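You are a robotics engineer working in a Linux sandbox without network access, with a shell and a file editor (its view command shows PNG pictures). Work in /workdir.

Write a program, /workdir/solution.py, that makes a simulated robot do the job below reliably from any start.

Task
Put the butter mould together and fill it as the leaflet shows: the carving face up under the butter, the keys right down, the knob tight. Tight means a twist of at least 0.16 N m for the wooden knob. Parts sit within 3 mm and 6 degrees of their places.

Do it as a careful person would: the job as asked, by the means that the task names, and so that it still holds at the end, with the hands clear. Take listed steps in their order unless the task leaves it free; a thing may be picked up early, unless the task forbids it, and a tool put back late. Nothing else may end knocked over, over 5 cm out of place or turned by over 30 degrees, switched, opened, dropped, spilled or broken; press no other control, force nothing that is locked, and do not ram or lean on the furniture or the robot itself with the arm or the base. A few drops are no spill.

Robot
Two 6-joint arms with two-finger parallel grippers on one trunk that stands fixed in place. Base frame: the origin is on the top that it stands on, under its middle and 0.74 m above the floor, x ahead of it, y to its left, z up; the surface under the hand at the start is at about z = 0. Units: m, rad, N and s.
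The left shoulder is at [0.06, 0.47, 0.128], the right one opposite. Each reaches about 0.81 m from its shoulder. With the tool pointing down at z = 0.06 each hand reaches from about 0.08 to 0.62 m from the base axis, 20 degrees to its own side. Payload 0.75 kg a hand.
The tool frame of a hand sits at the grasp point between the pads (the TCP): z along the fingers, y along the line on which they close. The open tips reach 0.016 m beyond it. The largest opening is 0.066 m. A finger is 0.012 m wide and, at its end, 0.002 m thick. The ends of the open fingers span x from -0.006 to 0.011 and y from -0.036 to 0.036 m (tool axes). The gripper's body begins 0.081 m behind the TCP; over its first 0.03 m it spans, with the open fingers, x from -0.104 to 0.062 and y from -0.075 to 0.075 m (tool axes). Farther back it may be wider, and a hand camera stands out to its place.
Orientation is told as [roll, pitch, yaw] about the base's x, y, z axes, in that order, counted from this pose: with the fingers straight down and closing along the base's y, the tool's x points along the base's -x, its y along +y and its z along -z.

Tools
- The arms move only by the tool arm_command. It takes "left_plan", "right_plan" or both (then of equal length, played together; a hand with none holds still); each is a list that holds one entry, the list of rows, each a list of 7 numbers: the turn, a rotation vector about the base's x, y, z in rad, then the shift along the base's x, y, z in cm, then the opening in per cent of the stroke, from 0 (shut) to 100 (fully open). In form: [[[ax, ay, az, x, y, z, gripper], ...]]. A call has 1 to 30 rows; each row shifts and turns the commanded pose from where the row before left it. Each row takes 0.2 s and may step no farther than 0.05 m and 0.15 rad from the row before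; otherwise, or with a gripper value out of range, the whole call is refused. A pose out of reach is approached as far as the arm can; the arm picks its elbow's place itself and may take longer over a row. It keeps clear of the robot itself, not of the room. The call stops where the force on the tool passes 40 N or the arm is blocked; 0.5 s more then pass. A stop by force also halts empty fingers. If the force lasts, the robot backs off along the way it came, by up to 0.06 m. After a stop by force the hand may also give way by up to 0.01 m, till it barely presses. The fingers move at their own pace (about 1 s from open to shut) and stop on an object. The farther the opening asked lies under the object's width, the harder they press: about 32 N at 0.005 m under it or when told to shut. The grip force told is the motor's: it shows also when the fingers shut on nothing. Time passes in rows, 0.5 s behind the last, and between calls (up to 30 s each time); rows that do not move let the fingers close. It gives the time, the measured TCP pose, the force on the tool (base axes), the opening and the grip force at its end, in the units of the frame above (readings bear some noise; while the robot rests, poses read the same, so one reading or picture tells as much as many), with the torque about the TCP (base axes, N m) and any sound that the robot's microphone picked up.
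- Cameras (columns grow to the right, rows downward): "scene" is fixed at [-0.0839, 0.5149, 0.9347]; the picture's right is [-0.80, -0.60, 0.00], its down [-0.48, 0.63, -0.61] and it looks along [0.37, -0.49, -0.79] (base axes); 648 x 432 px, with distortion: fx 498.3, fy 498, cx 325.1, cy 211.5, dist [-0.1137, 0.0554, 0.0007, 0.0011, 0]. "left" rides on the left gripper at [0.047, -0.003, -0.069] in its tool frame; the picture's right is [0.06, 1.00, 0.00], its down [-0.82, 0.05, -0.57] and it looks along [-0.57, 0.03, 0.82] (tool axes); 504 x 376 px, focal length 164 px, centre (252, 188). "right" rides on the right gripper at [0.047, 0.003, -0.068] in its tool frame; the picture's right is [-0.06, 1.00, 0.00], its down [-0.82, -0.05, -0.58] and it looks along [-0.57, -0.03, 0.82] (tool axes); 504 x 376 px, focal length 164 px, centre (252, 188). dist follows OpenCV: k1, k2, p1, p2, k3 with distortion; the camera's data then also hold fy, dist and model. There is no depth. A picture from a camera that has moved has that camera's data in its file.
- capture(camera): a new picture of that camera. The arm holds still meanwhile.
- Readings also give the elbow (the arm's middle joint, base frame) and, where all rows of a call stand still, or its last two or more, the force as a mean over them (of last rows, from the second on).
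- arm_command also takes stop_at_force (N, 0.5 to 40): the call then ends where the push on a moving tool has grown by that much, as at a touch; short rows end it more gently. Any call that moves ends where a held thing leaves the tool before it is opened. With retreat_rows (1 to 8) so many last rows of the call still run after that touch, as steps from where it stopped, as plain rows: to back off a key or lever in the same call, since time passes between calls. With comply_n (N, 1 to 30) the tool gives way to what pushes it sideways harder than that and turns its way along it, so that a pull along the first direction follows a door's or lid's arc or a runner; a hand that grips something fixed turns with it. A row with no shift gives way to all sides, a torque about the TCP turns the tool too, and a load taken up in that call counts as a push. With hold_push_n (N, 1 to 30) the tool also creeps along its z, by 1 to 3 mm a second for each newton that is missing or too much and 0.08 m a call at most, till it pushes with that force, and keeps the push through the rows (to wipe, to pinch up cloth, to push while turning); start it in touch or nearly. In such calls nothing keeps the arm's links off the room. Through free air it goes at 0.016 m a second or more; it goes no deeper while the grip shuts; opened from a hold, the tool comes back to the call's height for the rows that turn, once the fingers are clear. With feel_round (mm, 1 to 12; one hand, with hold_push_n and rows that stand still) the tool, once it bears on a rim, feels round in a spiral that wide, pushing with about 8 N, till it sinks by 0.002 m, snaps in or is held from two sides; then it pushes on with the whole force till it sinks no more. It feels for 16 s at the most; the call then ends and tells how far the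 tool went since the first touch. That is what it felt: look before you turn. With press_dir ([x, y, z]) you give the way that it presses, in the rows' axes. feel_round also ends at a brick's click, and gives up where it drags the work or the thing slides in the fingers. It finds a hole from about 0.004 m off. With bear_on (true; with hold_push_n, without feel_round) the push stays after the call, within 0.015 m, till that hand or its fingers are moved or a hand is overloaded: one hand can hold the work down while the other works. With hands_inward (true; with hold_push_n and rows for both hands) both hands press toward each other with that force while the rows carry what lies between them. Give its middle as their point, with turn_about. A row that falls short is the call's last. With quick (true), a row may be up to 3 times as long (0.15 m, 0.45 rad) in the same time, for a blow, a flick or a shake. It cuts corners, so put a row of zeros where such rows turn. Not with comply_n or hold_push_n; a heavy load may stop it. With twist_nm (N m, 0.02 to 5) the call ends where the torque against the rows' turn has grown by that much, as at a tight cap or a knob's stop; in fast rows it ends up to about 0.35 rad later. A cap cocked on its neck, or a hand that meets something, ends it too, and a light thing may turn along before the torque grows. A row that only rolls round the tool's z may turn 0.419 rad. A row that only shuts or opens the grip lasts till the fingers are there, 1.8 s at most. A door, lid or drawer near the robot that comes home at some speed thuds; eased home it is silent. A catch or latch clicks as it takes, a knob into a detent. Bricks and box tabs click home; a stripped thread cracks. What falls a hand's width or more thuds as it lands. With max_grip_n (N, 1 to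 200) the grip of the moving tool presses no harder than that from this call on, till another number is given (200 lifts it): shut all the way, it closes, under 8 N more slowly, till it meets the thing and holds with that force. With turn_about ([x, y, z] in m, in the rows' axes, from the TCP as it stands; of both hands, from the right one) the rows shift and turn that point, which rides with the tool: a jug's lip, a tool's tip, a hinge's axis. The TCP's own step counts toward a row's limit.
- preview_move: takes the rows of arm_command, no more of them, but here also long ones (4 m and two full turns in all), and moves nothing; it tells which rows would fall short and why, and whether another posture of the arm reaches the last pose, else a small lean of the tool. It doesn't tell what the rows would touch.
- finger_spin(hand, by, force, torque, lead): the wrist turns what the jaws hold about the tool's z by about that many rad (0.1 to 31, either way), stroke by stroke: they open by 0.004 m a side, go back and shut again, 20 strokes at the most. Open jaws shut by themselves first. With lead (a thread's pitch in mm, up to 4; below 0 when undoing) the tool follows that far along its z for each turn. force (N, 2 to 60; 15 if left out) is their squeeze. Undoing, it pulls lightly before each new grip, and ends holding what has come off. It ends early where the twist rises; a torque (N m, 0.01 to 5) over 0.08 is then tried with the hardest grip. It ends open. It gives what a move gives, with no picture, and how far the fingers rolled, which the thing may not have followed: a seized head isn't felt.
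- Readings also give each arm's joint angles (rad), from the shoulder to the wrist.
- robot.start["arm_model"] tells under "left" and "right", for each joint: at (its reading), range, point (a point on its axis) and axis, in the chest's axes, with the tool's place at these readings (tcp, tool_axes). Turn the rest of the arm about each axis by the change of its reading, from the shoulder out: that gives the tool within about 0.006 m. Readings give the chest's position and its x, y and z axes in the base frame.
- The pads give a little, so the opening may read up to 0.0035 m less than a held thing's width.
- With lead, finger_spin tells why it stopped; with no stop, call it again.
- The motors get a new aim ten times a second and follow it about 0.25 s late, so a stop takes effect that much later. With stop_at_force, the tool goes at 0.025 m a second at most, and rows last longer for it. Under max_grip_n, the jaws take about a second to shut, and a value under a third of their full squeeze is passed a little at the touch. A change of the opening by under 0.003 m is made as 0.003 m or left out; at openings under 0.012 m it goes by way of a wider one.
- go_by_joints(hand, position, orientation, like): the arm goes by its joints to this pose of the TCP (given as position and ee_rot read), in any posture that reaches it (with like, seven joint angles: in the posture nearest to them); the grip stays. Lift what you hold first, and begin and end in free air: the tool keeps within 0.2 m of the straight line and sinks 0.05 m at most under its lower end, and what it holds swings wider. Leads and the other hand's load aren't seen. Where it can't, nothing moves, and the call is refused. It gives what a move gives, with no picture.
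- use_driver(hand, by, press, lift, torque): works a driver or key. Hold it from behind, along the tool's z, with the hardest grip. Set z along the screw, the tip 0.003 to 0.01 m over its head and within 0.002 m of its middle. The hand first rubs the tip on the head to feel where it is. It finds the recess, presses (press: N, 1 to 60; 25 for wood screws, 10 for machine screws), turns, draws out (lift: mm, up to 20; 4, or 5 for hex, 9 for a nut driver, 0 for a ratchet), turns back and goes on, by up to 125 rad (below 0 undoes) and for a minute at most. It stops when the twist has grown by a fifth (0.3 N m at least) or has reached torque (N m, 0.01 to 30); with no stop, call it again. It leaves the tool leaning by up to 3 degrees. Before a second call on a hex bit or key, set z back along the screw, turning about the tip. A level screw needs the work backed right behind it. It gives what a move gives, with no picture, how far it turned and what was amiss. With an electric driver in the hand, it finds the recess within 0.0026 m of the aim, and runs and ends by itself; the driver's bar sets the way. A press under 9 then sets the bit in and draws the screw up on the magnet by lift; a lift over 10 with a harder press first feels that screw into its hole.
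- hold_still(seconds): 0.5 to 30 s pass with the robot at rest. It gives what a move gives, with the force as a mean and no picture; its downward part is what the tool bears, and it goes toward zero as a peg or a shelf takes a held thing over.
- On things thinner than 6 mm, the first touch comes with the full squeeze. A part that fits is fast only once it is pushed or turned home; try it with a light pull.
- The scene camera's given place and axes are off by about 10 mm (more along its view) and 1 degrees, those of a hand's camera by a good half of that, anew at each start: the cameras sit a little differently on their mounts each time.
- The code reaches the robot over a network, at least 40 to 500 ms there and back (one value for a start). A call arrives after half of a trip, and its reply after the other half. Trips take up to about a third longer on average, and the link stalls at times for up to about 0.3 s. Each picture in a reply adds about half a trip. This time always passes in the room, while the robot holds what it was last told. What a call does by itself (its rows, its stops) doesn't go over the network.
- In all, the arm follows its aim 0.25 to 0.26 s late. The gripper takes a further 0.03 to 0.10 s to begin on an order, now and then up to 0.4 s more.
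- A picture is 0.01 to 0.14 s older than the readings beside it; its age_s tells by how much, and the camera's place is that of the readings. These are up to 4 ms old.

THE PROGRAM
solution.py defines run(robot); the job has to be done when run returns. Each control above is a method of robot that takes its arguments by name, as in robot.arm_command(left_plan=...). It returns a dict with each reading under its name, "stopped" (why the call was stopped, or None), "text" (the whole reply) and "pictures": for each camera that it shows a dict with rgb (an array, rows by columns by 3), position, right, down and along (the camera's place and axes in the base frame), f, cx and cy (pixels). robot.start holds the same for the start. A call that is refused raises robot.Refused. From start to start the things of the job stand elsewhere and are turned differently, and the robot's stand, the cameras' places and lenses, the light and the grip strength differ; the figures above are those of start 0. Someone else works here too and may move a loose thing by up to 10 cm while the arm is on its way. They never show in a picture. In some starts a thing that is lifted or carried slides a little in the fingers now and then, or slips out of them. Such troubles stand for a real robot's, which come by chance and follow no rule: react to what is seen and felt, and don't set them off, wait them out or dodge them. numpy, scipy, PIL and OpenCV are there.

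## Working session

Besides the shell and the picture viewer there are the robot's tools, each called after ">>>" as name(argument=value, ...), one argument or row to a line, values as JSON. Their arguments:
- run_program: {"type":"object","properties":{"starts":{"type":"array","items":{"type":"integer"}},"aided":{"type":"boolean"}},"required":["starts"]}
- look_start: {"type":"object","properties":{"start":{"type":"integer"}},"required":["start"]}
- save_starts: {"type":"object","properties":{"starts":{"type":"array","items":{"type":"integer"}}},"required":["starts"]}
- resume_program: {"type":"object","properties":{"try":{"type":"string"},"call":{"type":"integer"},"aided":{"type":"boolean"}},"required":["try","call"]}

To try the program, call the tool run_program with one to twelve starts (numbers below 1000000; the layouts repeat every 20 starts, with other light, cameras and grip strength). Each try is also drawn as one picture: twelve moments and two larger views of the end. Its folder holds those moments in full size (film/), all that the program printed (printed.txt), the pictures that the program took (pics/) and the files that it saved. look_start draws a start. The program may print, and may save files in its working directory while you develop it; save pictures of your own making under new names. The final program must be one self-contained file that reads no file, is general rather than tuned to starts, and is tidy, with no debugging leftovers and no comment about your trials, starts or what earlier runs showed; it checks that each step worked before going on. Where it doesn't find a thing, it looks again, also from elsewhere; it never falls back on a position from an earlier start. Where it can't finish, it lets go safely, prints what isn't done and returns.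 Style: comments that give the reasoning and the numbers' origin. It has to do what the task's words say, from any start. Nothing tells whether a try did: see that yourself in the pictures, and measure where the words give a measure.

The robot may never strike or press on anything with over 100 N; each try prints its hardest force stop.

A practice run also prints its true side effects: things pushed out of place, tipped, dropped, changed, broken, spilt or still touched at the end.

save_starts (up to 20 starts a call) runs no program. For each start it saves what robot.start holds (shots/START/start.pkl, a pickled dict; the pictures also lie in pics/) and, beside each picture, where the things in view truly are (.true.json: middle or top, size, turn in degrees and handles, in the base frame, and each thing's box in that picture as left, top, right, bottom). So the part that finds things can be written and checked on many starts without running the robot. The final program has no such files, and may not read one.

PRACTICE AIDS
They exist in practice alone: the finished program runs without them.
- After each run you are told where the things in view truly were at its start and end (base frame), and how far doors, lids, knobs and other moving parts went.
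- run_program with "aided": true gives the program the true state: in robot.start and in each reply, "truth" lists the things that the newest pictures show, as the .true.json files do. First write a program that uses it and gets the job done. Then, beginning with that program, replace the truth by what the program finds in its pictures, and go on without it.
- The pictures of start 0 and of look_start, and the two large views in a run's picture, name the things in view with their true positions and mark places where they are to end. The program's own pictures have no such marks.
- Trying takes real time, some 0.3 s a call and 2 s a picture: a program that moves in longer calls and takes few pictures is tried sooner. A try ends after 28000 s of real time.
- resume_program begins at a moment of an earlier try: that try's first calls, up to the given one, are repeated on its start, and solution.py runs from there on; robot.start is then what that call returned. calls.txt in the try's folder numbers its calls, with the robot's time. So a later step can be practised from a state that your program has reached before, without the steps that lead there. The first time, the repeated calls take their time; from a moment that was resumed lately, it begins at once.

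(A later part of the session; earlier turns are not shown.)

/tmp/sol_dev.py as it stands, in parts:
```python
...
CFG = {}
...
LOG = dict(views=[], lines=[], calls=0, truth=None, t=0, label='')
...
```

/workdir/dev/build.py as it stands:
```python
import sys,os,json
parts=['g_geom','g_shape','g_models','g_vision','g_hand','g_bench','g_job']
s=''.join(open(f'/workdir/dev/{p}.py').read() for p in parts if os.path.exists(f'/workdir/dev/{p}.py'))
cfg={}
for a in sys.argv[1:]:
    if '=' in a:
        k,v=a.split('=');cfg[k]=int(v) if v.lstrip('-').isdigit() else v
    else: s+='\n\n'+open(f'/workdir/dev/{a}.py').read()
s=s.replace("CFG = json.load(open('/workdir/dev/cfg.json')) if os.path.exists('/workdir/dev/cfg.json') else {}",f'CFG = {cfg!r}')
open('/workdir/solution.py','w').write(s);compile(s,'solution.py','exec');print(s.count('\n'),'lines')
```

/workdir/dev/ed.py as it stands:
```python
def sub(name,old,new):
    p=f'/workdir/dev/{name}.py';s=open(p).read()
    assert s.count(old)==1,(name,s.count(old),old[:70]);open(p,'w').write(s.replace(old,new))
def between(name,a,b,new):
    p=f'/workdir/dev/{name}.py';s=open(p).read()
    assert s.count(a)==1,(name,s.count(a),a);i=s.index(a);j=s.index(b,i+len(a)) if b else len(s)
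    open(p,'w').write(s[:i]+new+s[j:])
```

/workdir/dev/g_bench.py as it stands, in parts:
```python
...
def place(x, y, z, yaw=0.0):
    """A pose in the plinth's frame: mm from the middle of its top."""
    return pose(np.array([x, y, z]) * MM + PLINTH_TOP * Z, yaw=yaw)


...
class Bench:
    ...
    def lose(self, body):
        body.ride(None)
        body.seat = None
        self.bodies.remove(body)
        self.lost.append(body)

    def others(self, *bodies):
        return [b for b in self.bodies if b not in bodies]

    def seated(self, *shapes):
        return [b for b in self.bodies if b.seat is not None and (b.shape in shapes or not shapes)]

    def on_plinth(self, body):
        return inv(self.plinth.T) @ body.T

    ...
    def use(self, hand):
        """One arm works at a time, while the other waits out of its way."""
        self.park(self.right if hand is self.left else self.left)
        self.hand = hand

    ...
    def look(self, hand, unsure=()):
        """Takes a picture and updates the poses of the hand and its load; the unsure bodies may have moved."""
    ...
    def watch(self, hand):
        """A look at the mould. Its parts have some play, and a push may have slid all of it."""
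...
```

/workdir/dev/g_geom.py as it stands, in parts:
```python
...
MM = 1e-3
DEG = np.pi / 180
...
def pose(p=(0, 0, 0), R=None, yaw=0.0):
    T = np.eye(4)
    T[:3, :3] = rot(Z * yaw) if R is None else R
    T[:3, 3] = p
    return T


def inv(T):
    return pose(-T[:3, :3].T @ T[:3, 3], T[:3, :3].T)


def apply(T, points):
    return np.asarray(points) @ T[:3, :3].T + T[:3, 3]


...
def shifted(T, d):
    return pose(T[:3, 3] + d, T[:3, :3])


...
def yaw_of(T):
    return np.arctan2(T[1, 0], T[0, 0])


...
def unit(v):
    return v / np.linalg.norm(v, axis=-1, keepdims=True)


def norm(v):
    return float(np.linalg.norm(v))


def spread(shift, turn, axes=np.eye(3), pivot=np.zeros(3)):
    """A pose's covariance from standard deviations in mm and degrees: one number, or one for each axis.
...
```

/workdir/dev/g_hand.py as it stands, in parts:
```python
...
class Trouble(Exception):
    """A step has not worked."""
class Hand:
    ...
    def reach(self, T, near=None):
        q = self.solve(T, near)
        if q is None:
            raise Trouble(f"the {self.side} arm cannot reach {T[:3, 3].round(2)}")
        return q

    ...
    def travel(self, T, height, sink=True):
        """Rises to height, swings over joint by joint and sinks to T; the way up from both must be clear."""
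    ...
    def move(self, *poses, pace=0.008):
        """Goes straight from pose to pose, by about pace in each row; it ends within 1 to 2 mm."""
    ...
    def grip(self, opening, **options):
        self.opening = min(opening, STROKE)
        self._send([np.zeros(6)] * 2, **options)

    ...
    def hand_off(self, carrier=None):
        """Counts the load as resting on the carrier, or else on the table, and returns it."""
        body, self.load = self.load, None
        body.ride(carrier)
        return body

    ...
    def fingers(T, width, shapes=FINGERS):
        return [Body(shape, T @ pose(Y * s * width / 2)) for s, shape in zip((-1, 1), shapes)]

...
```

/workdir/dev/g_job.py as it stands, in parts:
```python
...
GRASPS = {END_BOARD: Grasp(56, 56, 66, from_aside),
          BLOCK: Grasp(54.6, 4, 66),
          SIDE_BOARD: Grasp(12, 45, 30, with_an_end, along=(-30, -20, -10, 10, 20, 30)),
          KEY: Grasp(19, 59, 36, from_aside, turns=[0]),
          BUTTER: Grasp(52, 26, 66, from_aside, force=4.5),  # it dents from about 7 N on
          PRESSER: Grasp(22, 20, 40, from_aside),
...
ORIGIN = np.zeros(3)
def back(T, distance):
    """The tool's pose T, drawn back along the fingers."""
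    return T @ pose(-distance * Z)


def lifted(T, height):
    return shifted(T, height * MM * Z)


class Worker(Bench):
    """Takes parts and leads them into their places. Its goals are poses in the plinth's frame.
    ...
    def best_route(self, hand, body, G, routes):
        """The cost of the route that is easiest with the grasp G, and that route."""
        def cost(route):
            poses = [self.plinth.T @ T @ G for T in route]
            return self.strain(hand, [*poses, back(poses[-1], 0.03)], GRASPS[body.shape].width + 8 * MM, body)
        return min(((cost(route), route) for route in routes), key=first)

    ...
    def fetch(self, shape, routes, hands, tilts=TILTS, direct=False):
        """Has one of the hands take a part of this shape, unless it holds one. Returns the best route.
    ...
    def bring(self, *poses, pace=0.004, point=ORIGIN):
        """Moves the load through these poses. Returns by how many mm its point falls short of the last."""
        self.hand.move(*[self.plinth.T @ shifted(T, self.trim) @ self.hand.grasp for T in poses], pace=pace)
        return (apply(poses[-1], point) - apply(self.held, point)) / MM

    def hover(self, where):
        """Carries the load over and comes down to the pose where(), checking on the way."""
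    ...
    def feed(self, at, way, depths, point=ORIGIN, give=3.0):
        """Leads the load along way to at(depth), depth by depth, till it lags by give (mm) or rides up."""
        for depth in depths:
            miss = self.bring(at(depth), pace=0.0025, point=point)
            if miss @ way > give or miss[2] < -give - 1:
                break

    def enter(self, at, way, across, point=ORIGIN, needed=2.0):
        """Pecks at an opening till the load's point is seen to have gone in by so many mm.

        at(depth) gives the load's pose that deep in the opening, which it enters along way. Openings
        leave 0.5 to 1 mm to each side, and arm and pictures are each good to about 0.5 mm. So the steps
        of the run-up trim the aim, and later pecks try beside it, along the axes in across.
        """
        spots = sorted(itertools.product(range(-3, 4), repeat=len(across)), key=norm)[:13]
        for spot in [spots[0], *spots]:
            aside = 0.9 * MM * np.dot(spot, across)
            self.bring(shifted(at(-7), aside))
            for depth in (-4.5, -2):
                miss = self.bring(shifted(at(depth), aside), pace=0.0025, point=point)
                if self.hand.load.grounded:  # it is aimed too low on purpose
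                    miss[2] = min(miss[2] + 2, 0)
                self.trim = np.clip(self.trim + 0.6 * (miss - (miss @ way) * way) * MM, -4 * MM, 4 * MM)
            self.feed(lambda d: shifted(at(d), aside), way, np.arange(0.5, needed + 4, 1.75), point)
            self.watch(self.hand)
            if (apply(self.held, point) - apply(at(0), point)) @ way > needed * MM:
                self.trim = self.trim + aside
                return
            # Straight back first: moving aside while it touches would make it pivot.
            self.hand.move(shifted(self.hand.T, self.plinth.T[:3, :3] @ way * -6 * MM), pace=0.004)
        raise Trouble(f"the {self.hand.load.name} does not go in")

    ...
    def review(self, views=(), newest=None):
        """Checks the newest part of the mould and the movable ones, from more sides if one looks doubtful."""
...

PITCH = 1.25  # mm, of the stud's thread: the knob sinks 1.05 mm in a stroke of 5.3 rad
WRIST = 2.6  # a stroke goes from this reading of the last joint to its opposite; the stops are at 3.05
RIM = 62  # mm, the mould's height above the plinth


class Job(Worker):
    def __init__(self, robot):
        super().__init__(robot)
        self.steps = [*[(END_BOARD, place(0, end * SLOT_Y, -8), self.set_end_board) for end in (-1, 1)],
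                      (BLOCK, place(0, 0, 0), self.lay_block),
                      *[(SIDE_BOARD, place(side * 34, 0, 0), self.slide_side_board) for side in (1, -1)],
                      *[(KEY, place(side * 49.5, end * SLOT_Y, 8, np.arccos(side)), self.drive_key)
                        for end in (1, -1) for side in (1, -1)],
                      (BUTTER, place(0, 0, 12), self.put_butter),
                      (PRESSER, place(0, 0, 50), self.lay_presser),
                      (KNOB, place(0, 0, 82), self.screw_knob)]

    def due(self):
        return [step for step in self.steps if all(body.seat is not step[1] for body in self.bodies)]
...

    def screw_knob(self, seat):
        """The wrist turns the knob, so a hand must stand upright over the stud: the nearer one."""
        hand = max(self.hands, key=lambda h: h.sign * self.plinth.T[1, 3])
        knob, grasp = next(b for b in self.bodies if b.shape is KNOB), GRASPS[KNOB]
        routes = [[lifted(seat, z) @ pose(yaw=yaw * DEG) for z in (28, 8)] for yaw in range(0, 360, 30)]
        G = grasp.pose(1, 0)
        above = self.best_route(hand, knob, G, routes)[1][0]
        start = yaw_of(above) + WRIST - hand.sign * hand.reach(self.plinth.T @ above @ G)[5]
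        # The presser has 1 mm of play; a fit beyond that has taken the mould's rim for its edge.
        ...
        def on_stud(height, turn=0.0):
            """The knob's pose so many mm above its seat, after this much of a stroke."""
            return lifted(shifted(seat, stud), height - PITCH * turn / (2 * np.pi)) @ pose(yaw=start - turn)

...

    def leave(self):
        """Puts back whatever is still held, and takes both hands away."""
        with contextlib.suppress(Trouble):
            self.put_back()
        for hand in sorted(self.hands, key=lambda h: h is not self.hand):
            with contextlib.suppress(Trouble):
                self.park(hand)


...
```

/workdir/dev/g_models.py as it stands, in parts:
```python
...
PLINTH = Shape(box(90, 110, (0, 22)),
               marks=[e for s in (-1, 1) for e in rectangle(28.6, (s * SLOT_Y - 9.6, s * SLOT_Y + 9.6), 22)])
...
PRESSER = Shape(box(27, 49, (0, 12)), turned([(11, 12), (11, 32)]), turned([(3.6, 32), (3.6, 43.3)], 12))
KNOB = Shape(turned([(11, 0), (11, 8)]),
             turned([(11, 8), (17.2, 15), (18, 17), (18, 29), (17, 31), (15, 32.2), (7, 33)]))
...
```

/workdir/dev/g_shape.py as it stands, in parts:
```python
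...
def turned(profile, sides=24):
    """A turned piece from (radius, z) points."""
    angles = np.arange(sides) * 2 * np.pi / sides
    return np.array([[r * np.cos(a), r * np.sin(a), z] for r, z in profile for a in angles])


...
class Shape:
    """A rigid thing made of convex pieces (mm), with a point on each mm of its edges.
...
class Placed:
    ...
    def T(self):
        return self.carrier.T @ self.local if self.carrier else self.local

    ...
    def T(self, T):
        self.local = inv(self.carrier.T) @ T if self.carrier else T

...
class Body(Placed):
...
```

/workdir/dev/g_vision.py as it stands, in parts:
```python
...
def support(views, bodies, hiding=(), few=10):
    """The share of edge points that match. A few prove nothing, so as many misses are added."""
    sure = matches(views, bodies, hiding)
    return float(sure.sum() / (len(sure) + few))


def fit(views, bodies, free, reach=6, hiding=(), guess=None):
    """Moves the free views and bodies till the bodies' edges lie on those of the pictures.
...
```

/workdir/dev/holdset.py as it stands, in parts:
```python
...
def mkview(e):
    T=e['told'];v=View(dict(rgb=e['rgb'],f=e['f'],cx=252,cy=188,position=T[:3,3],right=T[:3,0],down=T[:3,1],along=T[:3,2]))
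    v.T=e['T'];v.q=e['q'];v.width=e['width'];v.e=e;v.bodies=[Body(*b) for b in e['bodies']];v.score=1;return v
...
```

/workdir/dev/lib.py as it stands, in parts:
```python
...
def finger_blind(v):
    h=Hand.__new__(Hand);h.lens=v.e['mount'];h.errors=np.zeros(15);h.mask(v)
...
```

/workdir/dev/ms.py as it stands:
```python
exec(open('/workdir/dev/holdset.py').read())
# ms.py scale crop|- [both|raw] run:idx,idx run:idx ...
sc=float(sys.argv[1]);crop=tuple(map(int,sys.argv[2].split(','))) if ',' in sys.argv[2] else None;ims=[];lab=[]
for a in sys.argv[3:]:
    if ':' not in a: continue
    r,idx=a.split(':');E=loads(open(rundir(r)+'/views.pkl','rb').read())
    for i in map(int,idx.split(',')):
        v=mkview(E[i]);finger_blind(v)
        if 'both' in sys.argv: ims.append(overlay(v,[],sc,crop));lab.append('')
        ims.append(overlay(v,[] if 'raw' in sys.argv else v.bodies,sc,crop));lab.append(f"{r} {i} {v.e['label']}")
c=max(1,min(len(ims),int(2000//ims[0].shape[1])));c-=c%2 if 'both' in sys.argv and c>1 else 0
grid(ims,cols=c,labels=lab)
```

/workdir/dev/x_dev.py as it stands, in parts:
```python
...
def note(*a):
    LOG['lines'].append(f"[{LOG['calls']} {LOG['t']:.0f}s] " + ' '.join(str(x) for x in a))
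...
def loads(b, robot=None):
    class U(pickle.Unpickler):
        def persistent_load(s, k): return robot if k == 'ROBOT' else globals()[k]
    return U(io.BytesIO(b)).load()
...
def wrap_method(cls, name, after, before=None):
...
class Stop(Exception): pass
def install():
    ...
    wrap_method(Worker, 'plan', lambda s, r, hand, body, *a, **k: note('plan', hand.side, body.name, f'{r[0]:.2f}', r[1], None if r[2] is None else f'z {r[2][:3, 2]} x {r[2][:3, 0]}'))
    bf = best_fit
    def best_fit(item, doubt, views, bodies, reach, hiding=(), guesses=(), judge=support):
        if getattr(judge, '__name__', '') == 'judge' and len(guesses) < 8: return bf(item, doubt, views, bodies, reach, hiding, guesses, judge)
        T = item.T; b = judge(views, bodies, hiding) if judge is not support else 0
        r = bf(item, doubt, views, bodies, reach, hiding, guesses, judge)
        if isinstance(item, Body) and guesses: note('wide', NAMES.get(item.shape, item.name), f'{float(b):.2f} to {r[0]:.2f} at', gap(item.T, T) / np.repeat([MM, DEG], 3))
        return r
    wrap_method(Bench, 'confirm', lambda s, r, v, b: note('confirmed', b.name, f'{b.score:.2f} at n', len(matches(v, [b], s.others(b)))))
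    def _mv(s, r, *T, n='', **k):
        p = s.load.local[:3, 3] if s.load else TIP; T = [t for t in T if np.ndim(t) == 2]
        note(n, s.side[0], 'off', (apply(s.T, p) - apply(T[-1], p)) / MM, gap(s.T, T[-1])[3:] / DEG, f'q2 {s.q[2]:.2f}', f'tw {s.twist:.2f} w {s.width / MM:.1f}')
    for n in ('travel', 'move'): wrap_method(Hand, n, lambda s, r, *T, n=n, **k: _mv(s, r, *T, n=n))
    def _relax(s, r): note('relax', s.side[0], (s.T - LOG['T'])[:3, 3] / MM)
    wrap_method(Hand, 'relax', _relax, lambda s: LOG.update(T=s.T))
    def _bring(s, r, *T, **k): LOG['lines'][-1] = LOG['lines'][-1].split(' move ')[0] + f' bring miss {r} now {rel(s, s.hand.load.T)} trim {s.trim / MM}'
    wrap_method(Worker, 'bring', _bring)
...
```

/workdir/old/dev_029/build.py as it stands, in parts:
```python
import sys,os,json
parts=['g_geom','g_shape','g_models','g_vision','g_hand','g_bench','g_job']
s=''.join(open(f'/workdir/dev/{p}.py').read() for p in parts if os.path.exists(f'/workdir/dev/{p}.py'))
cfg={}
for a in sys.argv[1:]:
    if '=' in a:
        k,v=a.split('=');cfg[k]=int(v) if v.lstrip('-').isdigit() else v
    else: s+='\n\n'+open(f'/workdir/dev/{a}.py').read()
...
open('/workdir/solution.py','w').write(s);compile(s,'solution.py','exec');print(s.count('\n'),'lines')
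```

View /workdir/pics/a.png

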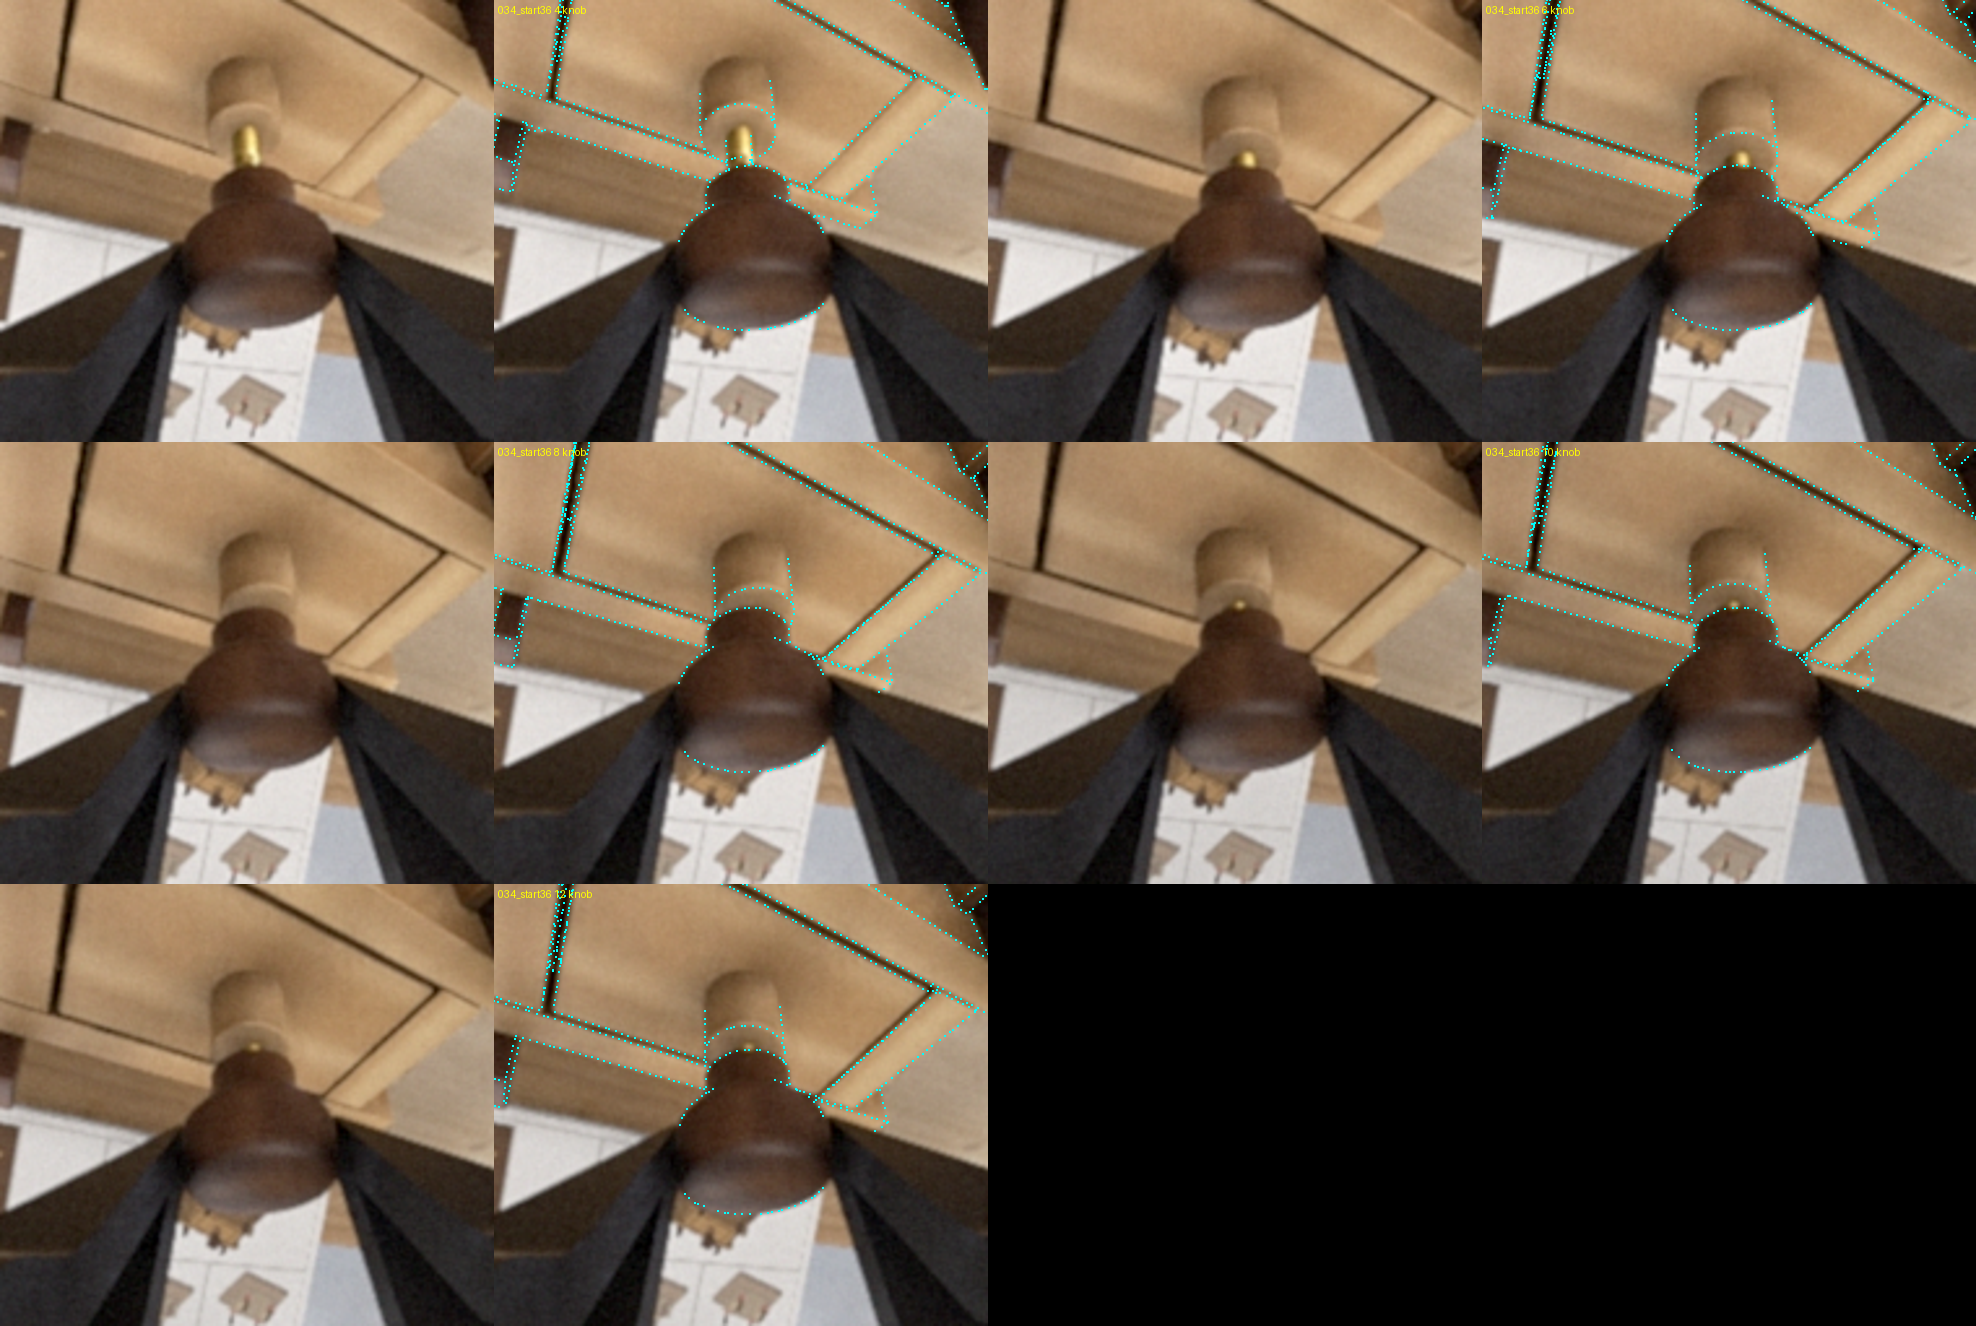

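```bash
cd /workdir; cat dev/t30.py | cut -c1-250
```

```text
exec(open('/workdir/dev/holdset.py').read())
name=sys.argv[1];V=[]
for v in holdviews(sorted(glob.glob('/workdir/runs/032*')),[name]):
    if v.true and (name!='key' or v.i%3==0) and (v.first or (v.near and min(clearance(v.L,o) for o in v.others)>.003)): v.e=None;v.rgb=None;V.append(v)
print(len(V))
def presser(t=10.8,h=32,r=4,R=11,c=0,top=44,cs=0): return Shape(rounded(27,49,max(c,.01),[(0,0),(0,t)]) if c else box(27,49,(0,t)),turned([(R,t),(R,h)]),turned([(r,h),(r,top-cs),(r-cs,top)] if cs else [(r,h),(r,top)],12))
def butter(r=4,rb=4,rv=4,x=26,y=48,top=38):
    def arc(r): return [(r*(1-np.sin(a)),r*(1-np.cos(a))) for a in np.radians([0,30,60,90])]
    return Shape(rounded(x,y,max(r,rb,rv),arc(rb)+[(i,top-z) for i,z in arc(r)]))
def knob(p=((11,8),(17.2,15),(18,17),(18,29),(17,31),(15,32.2),(7,33)),r=11,h=8): return Shape(turned([(r,0),(r,h)]),turned([(r,h),*p[1:]]))
def key(tip=(-7.2,0),th=8.5,sh=34.5,w=3.5,top=[(9.5,66.5),(8,70),(4,72),(-9.5,72)],t=3.5,ti=None):
    return Shape(slab([(tip[0],0),(tip[1],0),(w,th),(w,sh),(-9.5,sh),(-9.5,ti or th)],t),slab([(-9.5,sh),(9.5,sh),*top],t))
def test(S):
    o=[]
    for v in V:
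        L=Body(S,v.L.T);ax=L.T[:3,:3];best_fit(L,spread([.7,1.5,2],[2,.7,.7],ax),[v],[L],4,v.others,[shifted(L.T,-2*MM*Z)]);v.L.shape=S
        o.append(np.r_[support([v],[L],v.others),err(v,L.T),v.near])
    o=np.array(o);n=o[:,-1]>0;return f'{o[:,0].mean():.3f} med {np.median(o[n,1:5],0)} sd {o[n,1:5].std(0)}'
for s in sys.argv[2:]: print(s,test(eval(f'{name}({s})')),flush=True)
```

```bash
cd /workdir; export OMP_NUM_THREADS=1 OPENBLAS_NUM_THREADS=1; cat > dev/t31.py <<'EOF'
exec(open('/workdir/dev/holdset.py').read())
from scipy.optimize import minimize
V=[]
for r in sorted(glob.glob('/workdir/runs/03[234]*')):
    E=loads(open(r+'/views.pkl','rb').read());P=None;n=0
    for i,e in enumerate(E):
        if not e['truth']: continue
        P=([t for t in e['truth'] if t['name']=='mould plinth'] or [P])[0]
        K=[t for t in e['truth'] if t['name']=='wooden knob']
        if e['label']!='knob' or not K or K[0]['tilt']>1.5 or not P: continue
        v=mkview(e);finger_blind(v);plinth=[b for b in v.bodies if b.shape is PLINTH][0]
        fix=pose(np.array(P['centre'])-[0,0,.011],yaw=(P['yaw']+90)*DEG if abs(P['yaw']+90)>1.5 else 0)@inv(plinth.T)
        v.true=apply(inv(fix),np.array(K[0]['centre'])-[0,0,.0165]);v.others=[b for b in v.bodies if b.shape is not KNOB]
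        if norm(v.true-v.T[:3,3])>.19: continue
        v.kind=('tilt' if '034' in r else 'up')+(' held' if e['load'] is not None else ' stud' if v.true[2]>.09 else ' loose')
        if v.kind=='up stud':
            n+=1
            if n>2: continue
        v.e=v.rgb=None;V.append(v)
print(len(V))
def knob(r=11,h=8,p=((17.2,15),(18,17),(18,29),(17,31),(15,32.2),(7,33))): return Shape(turned([(r,0),(r,h)]),turned([(r,h),*p]))
def test(S):
    o={}
    for v in V:
        L=Body(S,pose(v.true));fit([v],[L],{L:spread(3,.01)},4,v.others);d=(L.T[:3,3]-v.true)/MM;u=unit(v.true+.017*Z-v.T[:3,3])
        o.setdefault(v.kind,[]).append([support([v],[L],v.others),d@u,d[2],d[:2]@unit(u[:2])])
    return ' | '.join(f'{k}{len(a)} {np.mean(a,0)[0]:.3f} {np.median(a,0)[1:].round(1)}±{np.std(a,0)[1]:.1f}' for k,a in sorted(o.items()))
for s in sys.argv[1:]: print(s,'\n  ',test(eval(f'knob({s})')),flush=True)
EOF
python3 dev/t31.py "" "10.8,8,((16.8,15),(17.6,17),(17.6,29),(16.6,31),(14.6,32.2),(7,32.8))" "10.8,8,((16.4,15),(17.6,18),(17.6,28),(16.4,31),(14,32.3),(7,32.8))" "10.8,8,((17.6,16),(17.6,28),(16,31.5),(10,32.8))"; python3 dev/ms.py 6 200,125,310,205 both 034_start36:2,1
```

```text
120
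 
   tilt held11 0.710 [ 3.2 -1.5  2.7]±0.3 | tilt loose2 0.730 [ 4.1 -2.6  3.2]±0.0 | up held50 0.706 [ 0.6 -0.5 -0.1]±0.9 | up loose41 0.687 [ 2.3 -2.2  0.6]±1.9 | up stud16 0.799 [ 0.6 -0.5  0.4]±0.6
10.8,8,((16.8,15),(17.6,17),(17.6,29),(16.6,31),(14.6,32.2),(7,32.8)) 
   tilt held11 0.711 [ 2.1 -1.   1.7]±0.3 | tilt loose2 0.737 [ 1.8 -1.2  1.3]±0.2 | up held50 0.711 [-1.2  0.9 -1. ]±1.1 | up loose41 0.688 [ 0.3 -0.3  0.1]±1.8 | up stud16 0.796 [-1.2  1.  -0.7]±0.6
10.8,8,((16.4,15),(17.6,18),(17.6,28),(16.4,31),(14,32.3),(7,32.8)) 
   tilt held11 0.699 [ 1.3 -0.5  1. ]±0.3 | tilt loose2 0.746 [ 0.7 -0.6  0.4]±0.1 | up held50 0.708 [-2.1  1.7 -1.5]±1.2 | up loose41 0.688 [-0.9  0.7 -0.2]±1.8 | up stud16 0.799 [-2.1  1.9 -1.2]±0.5
10.8,8,((17.6,16),(17.6,28),(16,31.5),(10,32.8)) 
   tilt held11 0.639 [ 2.  -0.9  1.7]±0.4 | tilt loose2 0.640 [ 1.8 -1.1  1.4]±0.3 | up held50 0.577 [-0.7  0.5 -0.3]±1.1 | up loose41 0.679 [-1.1  0.8 -0.4]±1.4 | up stud16 0.688 [-1.5  1.4 -0.4]±0.7
```

View /workdir/pics/a.png

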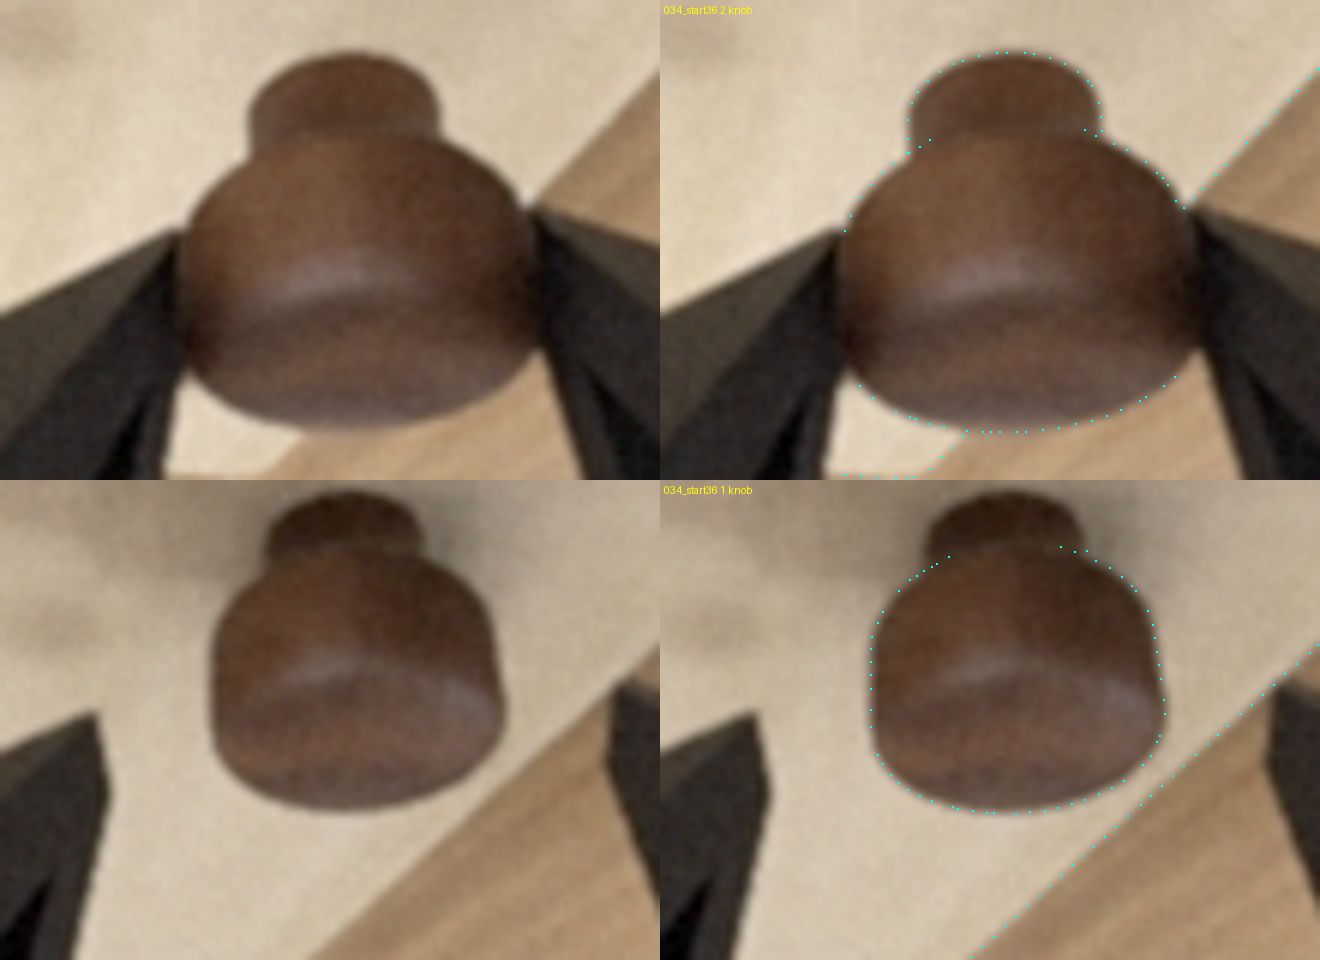

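```bash
cd /workdir; python3 - <<'EOF'
exec(open('/workdir/dev/ed.py').read())
between('g_models',"KNOB = Shape(","NAMES =","""KNOB = Shape(turned([(10.8, 0), (10.8, 8)]),
             turned([(10.8, 8), (17, 15), (17.9, 17), (17.9, 29), (16.9, 31), (14.8, 32.2), (7, 33)]))
""")
sub('g_job',"point=ORIGIN, needed=2.0):","point=ORIGIN, needed=2.0, proof=lambda: True):")
sub('g_job',"@ way > needed * MM:\n                self.trim","@ way > needed * MM and proof():\n                self.trim")
sub('g_job',"is seen to have gone in by so many mm.","is seen to be so many mm in, and proof() agrees.")
between('g_job',"PITCH = 1.25","RIM = 62",'''PITCH = 1.25  # mm, of the stud's thread: the knob sinks 1.05 mm in a stroke of 5.3 rad
TURN = 5.2  # a stroke, with the last joint's zero in its middle; that joint's stops are at 3.05
UPRIGHT = GRASPS[KNOB].pose(1, 0)
''')
sub('g_job',"""                      (KNOB, place(0, 0, 82), self.screw_knob)]
""","""                      (KNOB, place(0, 0, 82), self.screw_knob)]
        self.stud = None  # the knob's pose at the foot of the stud, turned as when a stroke begins
""")
between('g_job',"    def screw_knob(self","    def leave(self",'''    def on_stud(self, height, turn=0.0):
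        """The knob's pose so many mm above its seat, after this much of a stroke."""
        return lifted(self.stud, height - PITCH * turn / (2 * np.pi)) @ pose(yaw=-turn)

    def around(self, height, turn=0.0):
        return self.plinth.T @ self.on_stud(height, turn) @ UPRIGHT

    def stroke(self, height, *turns):
        self.hand.move(*[self.around(height, turn) for turn in np.linspace(*turns, 5)[1:]], pace=0.014)

    def screw_knob(self, seat):
        """The wrist turns the knob, so a hand must stand upright over the stud: the nearer one."""
        hand = max(self.hands, key=lambda h: h.sign * self.plinth.T[1, 3])
        knob, grasp = next(b for b in self.bodies if b.shape is KNOB), GRASPS[KNOB]
        routes = [[lifted(seat, z) @ pose(yaw=yaw * DEG) for z in (28, 8)] for yaw in range(0, 360, 30)]
        above = self.best_route(hand, knob, UPRIGHT, routes)[1][0]
        yaw = yaw_of(above) + TURN / 2 - hand.sign * hand.reach(self.plinth.T @ above @ UPRIGHT)[5]
        # The presser has 1 mm of play; a fit beyond that has taken the mould's rim for its edge.
        aside = np.clip(self.on_plinth(self.seated(PRESSER)[0])[:3, 3] * [1, 1, 0], -MM, MM)
        self.stud = shifted(seat, aside) @ pose(yaw=yaw)
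        if knob.seat is None:
            self.fetch(KNOB, routes, [hand], [0])
            # The knob is round, so it may count as turned any way in the fingers.
            knob.local = knob.local @ pose(yaw=-yaw_of(UPRIGHT @ knob.local))
            self.hover(lambda: self.on_stud(21))
            # The stud is 11.3 mm long, and the knob slides down to 7 mm before the thread takes.
            self.enter(lambda depth: self.on_stud(11.3 - depth), -Z, [X, Y], needed=2.0, proof=self.takes_thread)
            hand.hand_off(self.plinth)
            knob.seat = knob.local = self.on_stud(7, TURN)
            hand.grip(grasp.opening)
            self.stroke(6, TURN, 0)
        else:
            self.use(hand)
            hand.opening = grasp.opening
            hand.travel(self.around(40), self.ceiling)
        for _ in range(12):
            self.watch(hand)
            height = (knob.local - seat)[2, 3] / MM
            hand.move(self.around(height))
            # A light grip slips at about 0.15 N m, should the knob get to its seat early.
            hand.grip(0, max_grip_n=12 if height > 1.5 else 30)
            if hand.width < grasp.width - 5 * MM:
                self.lose(knob)
                raise Trouble("the knob is not on the stud")
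            if height > 1.5:
                self.stroke(height - 0.5, 0, TURN)
            elif self.tighten(height - 0.5):
                knob.seat = knob.local = seat
                hand.grip(grasp.opening)
                hand.move(back(hand.T, 0.035))
                return self.review([self.watch(hand)], knob)
            knob.seat = knob.local = self.on_stud(max(height, 1), TURN)
            hand.grip(grasp.opening)
            self.stroke(height - 1, TURN, 0)
        raise Trouble("the knob does not get tight")

    def takes_thread(self):
        """Gives the held knob a stroke and a light pull: if the thread has taken, the presser comes up too.

        The butter gives by 3 mm under a light push, so a knob on the stud's top is almost as low as one on it.
        """
        hand, presser = self.hand, self.seated(PRESSER)[0]
        if norm((self.held - self.stud)[:2, 3]) > 3 * MM:
            return False
        height = 6.5 + (hand.grasp - UPRIGHT)[2, 3] / MM
        self.stroke(height, 0, TURN)
        hand.move(self.around(height + 7.5, TURN), pace=0.003)  # the presser's 12 mm plate stays in the mould
        view, rise = self.look(hand, [presser]), (self.held - self.on_stud(7, TURN))[2, 3]
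        probe = Body(PRESSER, presser.T)
        best_fit(probe, spread([0.6, 0.6, 5], 1), [view], [probe], 3, self.others(presser), [shifted(probe.T, rise * Z)])
        if (probe.T - presser.T)[2, 3] > max(rise / 2, 2 * MM):
            hand.move(self.around(height, TURN), pace=0.003)
            return True
        self.stroke(height + 7.5, TURN, -0.3)
        return False

    def tighten(self, height):
        """Turns the knob step by step through one stroke, and tells whether it has got tight.

        On its seat the knob takes 0.7 N m more for each rad. The reading includes 0.04 N m of friction
        in the wrist and has as much noise, so three readings must show 0.26 N m on average.
        """
        turn, twists = 0.0, [0.0] * 3
        while turn < TURN - 0.2:
            turn += 0.2 if twists[-1] < 0.12 else 0.04
            self.hand.move(self.around(height, turn), pace=0.005)
            twists.append(self.hand.twist)
            # A weak grip may slip sooner, and a little less is still tight.
            if np.mean(twists[-3:]) > 0.26 or (len(twists) > 15 and np.mean(twists[-15:]) > 0.21):
                return True
        return False

''')
sub('x_dev',"    wrap_method(Bench, 'confirm'","""    def _thread(s, r):
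        view, p = LOG['view'], s.seated(PRESSER)[0]; o = []
        for z in (0, 2, 4, 6, 8, 10):
            b = Body(PRESSER, lifted(p.T, z)); fit([view], [b], {b: spread([.6, .6, .3], .7)}, 3, s.others(p)); o.append(support([view], [b], s.others(p)))
        note('thread', r, np.array(o))
    wrap_method(Job, 'takes_thread', _thread)
    wrap_method(Bench, 'confirm'""")
EOF
cat > dev/x_exp.py <<'EOF'
_enter = Worker.enter
def enter(self, at, way, across, *a, **k):
    # provoke a miss first
    d = 2.7 * MM * unit(np.array([1., -1, 0])); s = self.stud; self.stud = shifted(s, d)
    self.bring(at(-5)); self.feed(at, way, np.arange(.5, 6, 1.75)); self.watch(self.hand)
    note('forced', self.takes_thread()); self.stud = s
    _enter(self, at, way, across, *a, **k)
    if CFG.get('short'): raise Stop
Worker.enter = enter
EOF
python3 dev/build.py x_dev x_exp resume=033_start36 first=15
```

```text
1940 lines
```

>>> resume_program(
  try="033_start36",
  call=517,
  aided=true,
)

```text
start 36: the program ran to its end; ended at 1168 s after 127 calls; force stops 0; side effects: none; picture: runs/035_start36/film.png
truly, at the start (base frame, m): mould plinth middle [0.335, 0.065, 0.011], turned -90.0 degrees; end board middle [0.302, 0.3, 0.045], turned -90.0 degrees; side board middle [0.262, 0.43, 0.041], turned -90.0 degrees; end board middle [0.302, 0.23, 0.045], turned -90.0 degrees; side board middle [0.347, 0.43, 0.041], turned -90.0 degrees; walnut key middle [0.251, -0.105, 0.046], turned -90.0 degrees; walnut key middle [0.25, -0.165, 0.046], turned -90.0 degrees; walnut key middle [0.25, -0.225, 0.046], turned -90.0 degrees; walnut key middle [0.25, -0.285, 0.046], turned -90.0 degrees; carved block middle [0.486, 0.485, 0.016], turned -4.0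 degrees; butter block middle [0.355, -0.134, 0.029], turned 77.0 degrees; presser plate middle [0.404, -0.332, 0.032], turned 173.0 degrees; wooden knob middle [0.472, -0.21, 0.027], turned -90.0 degrees; butter board middle [0.362, -0.23, 0.016], turned -90.0 degrees; mould board middle [0.362, 0.36, 0.011], turned -90.0 degrees; butter mould leaflet middle [0.635, 0.065, 0.133], turned -90.0 degrees
truly, at the end (base frame, m): mould plinth middle [0.335, 0.065, 0.011], turned -90.0 degrees; end board middle [0.335, 0.006, 0.049], turned -91.0 degrees; side board middle [0.369, 0.065, 0.053], turned 90.0 degrees; end board middle [0.335, 0.124, 0.049], turned -90.0 degrees; side board middle [0.3, 0.065, 0.053], turned -90.0 degrees; walnut key middle [0.285, 0.124, 0.066], turned 90.0 degrees; walnut key middle [0.385, 0.005, 0.066], turned -91.0 degrees; walnut key middle [0.385, 0.124, 0.066], turned -91.0 degrees; walnut key middle [0.284, 0.006, 0.066], turned 89.0 degrees; presser plate middle [0.334, 0.065, 0.094], turned -91.0 degrees; wooden knob middle [0.334, 0.065, 0.121], turned 104.0 degrees; mould board middle [0.362, 0.36, 0.011], turned -90.0 degrees; butter board middle [0.362, -0.23, 0.016], turned -90.0 degrees
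The mould is together and filled, and the knob is tight.
15:knob@517 16:end@643 t 1168 cpu 15
```

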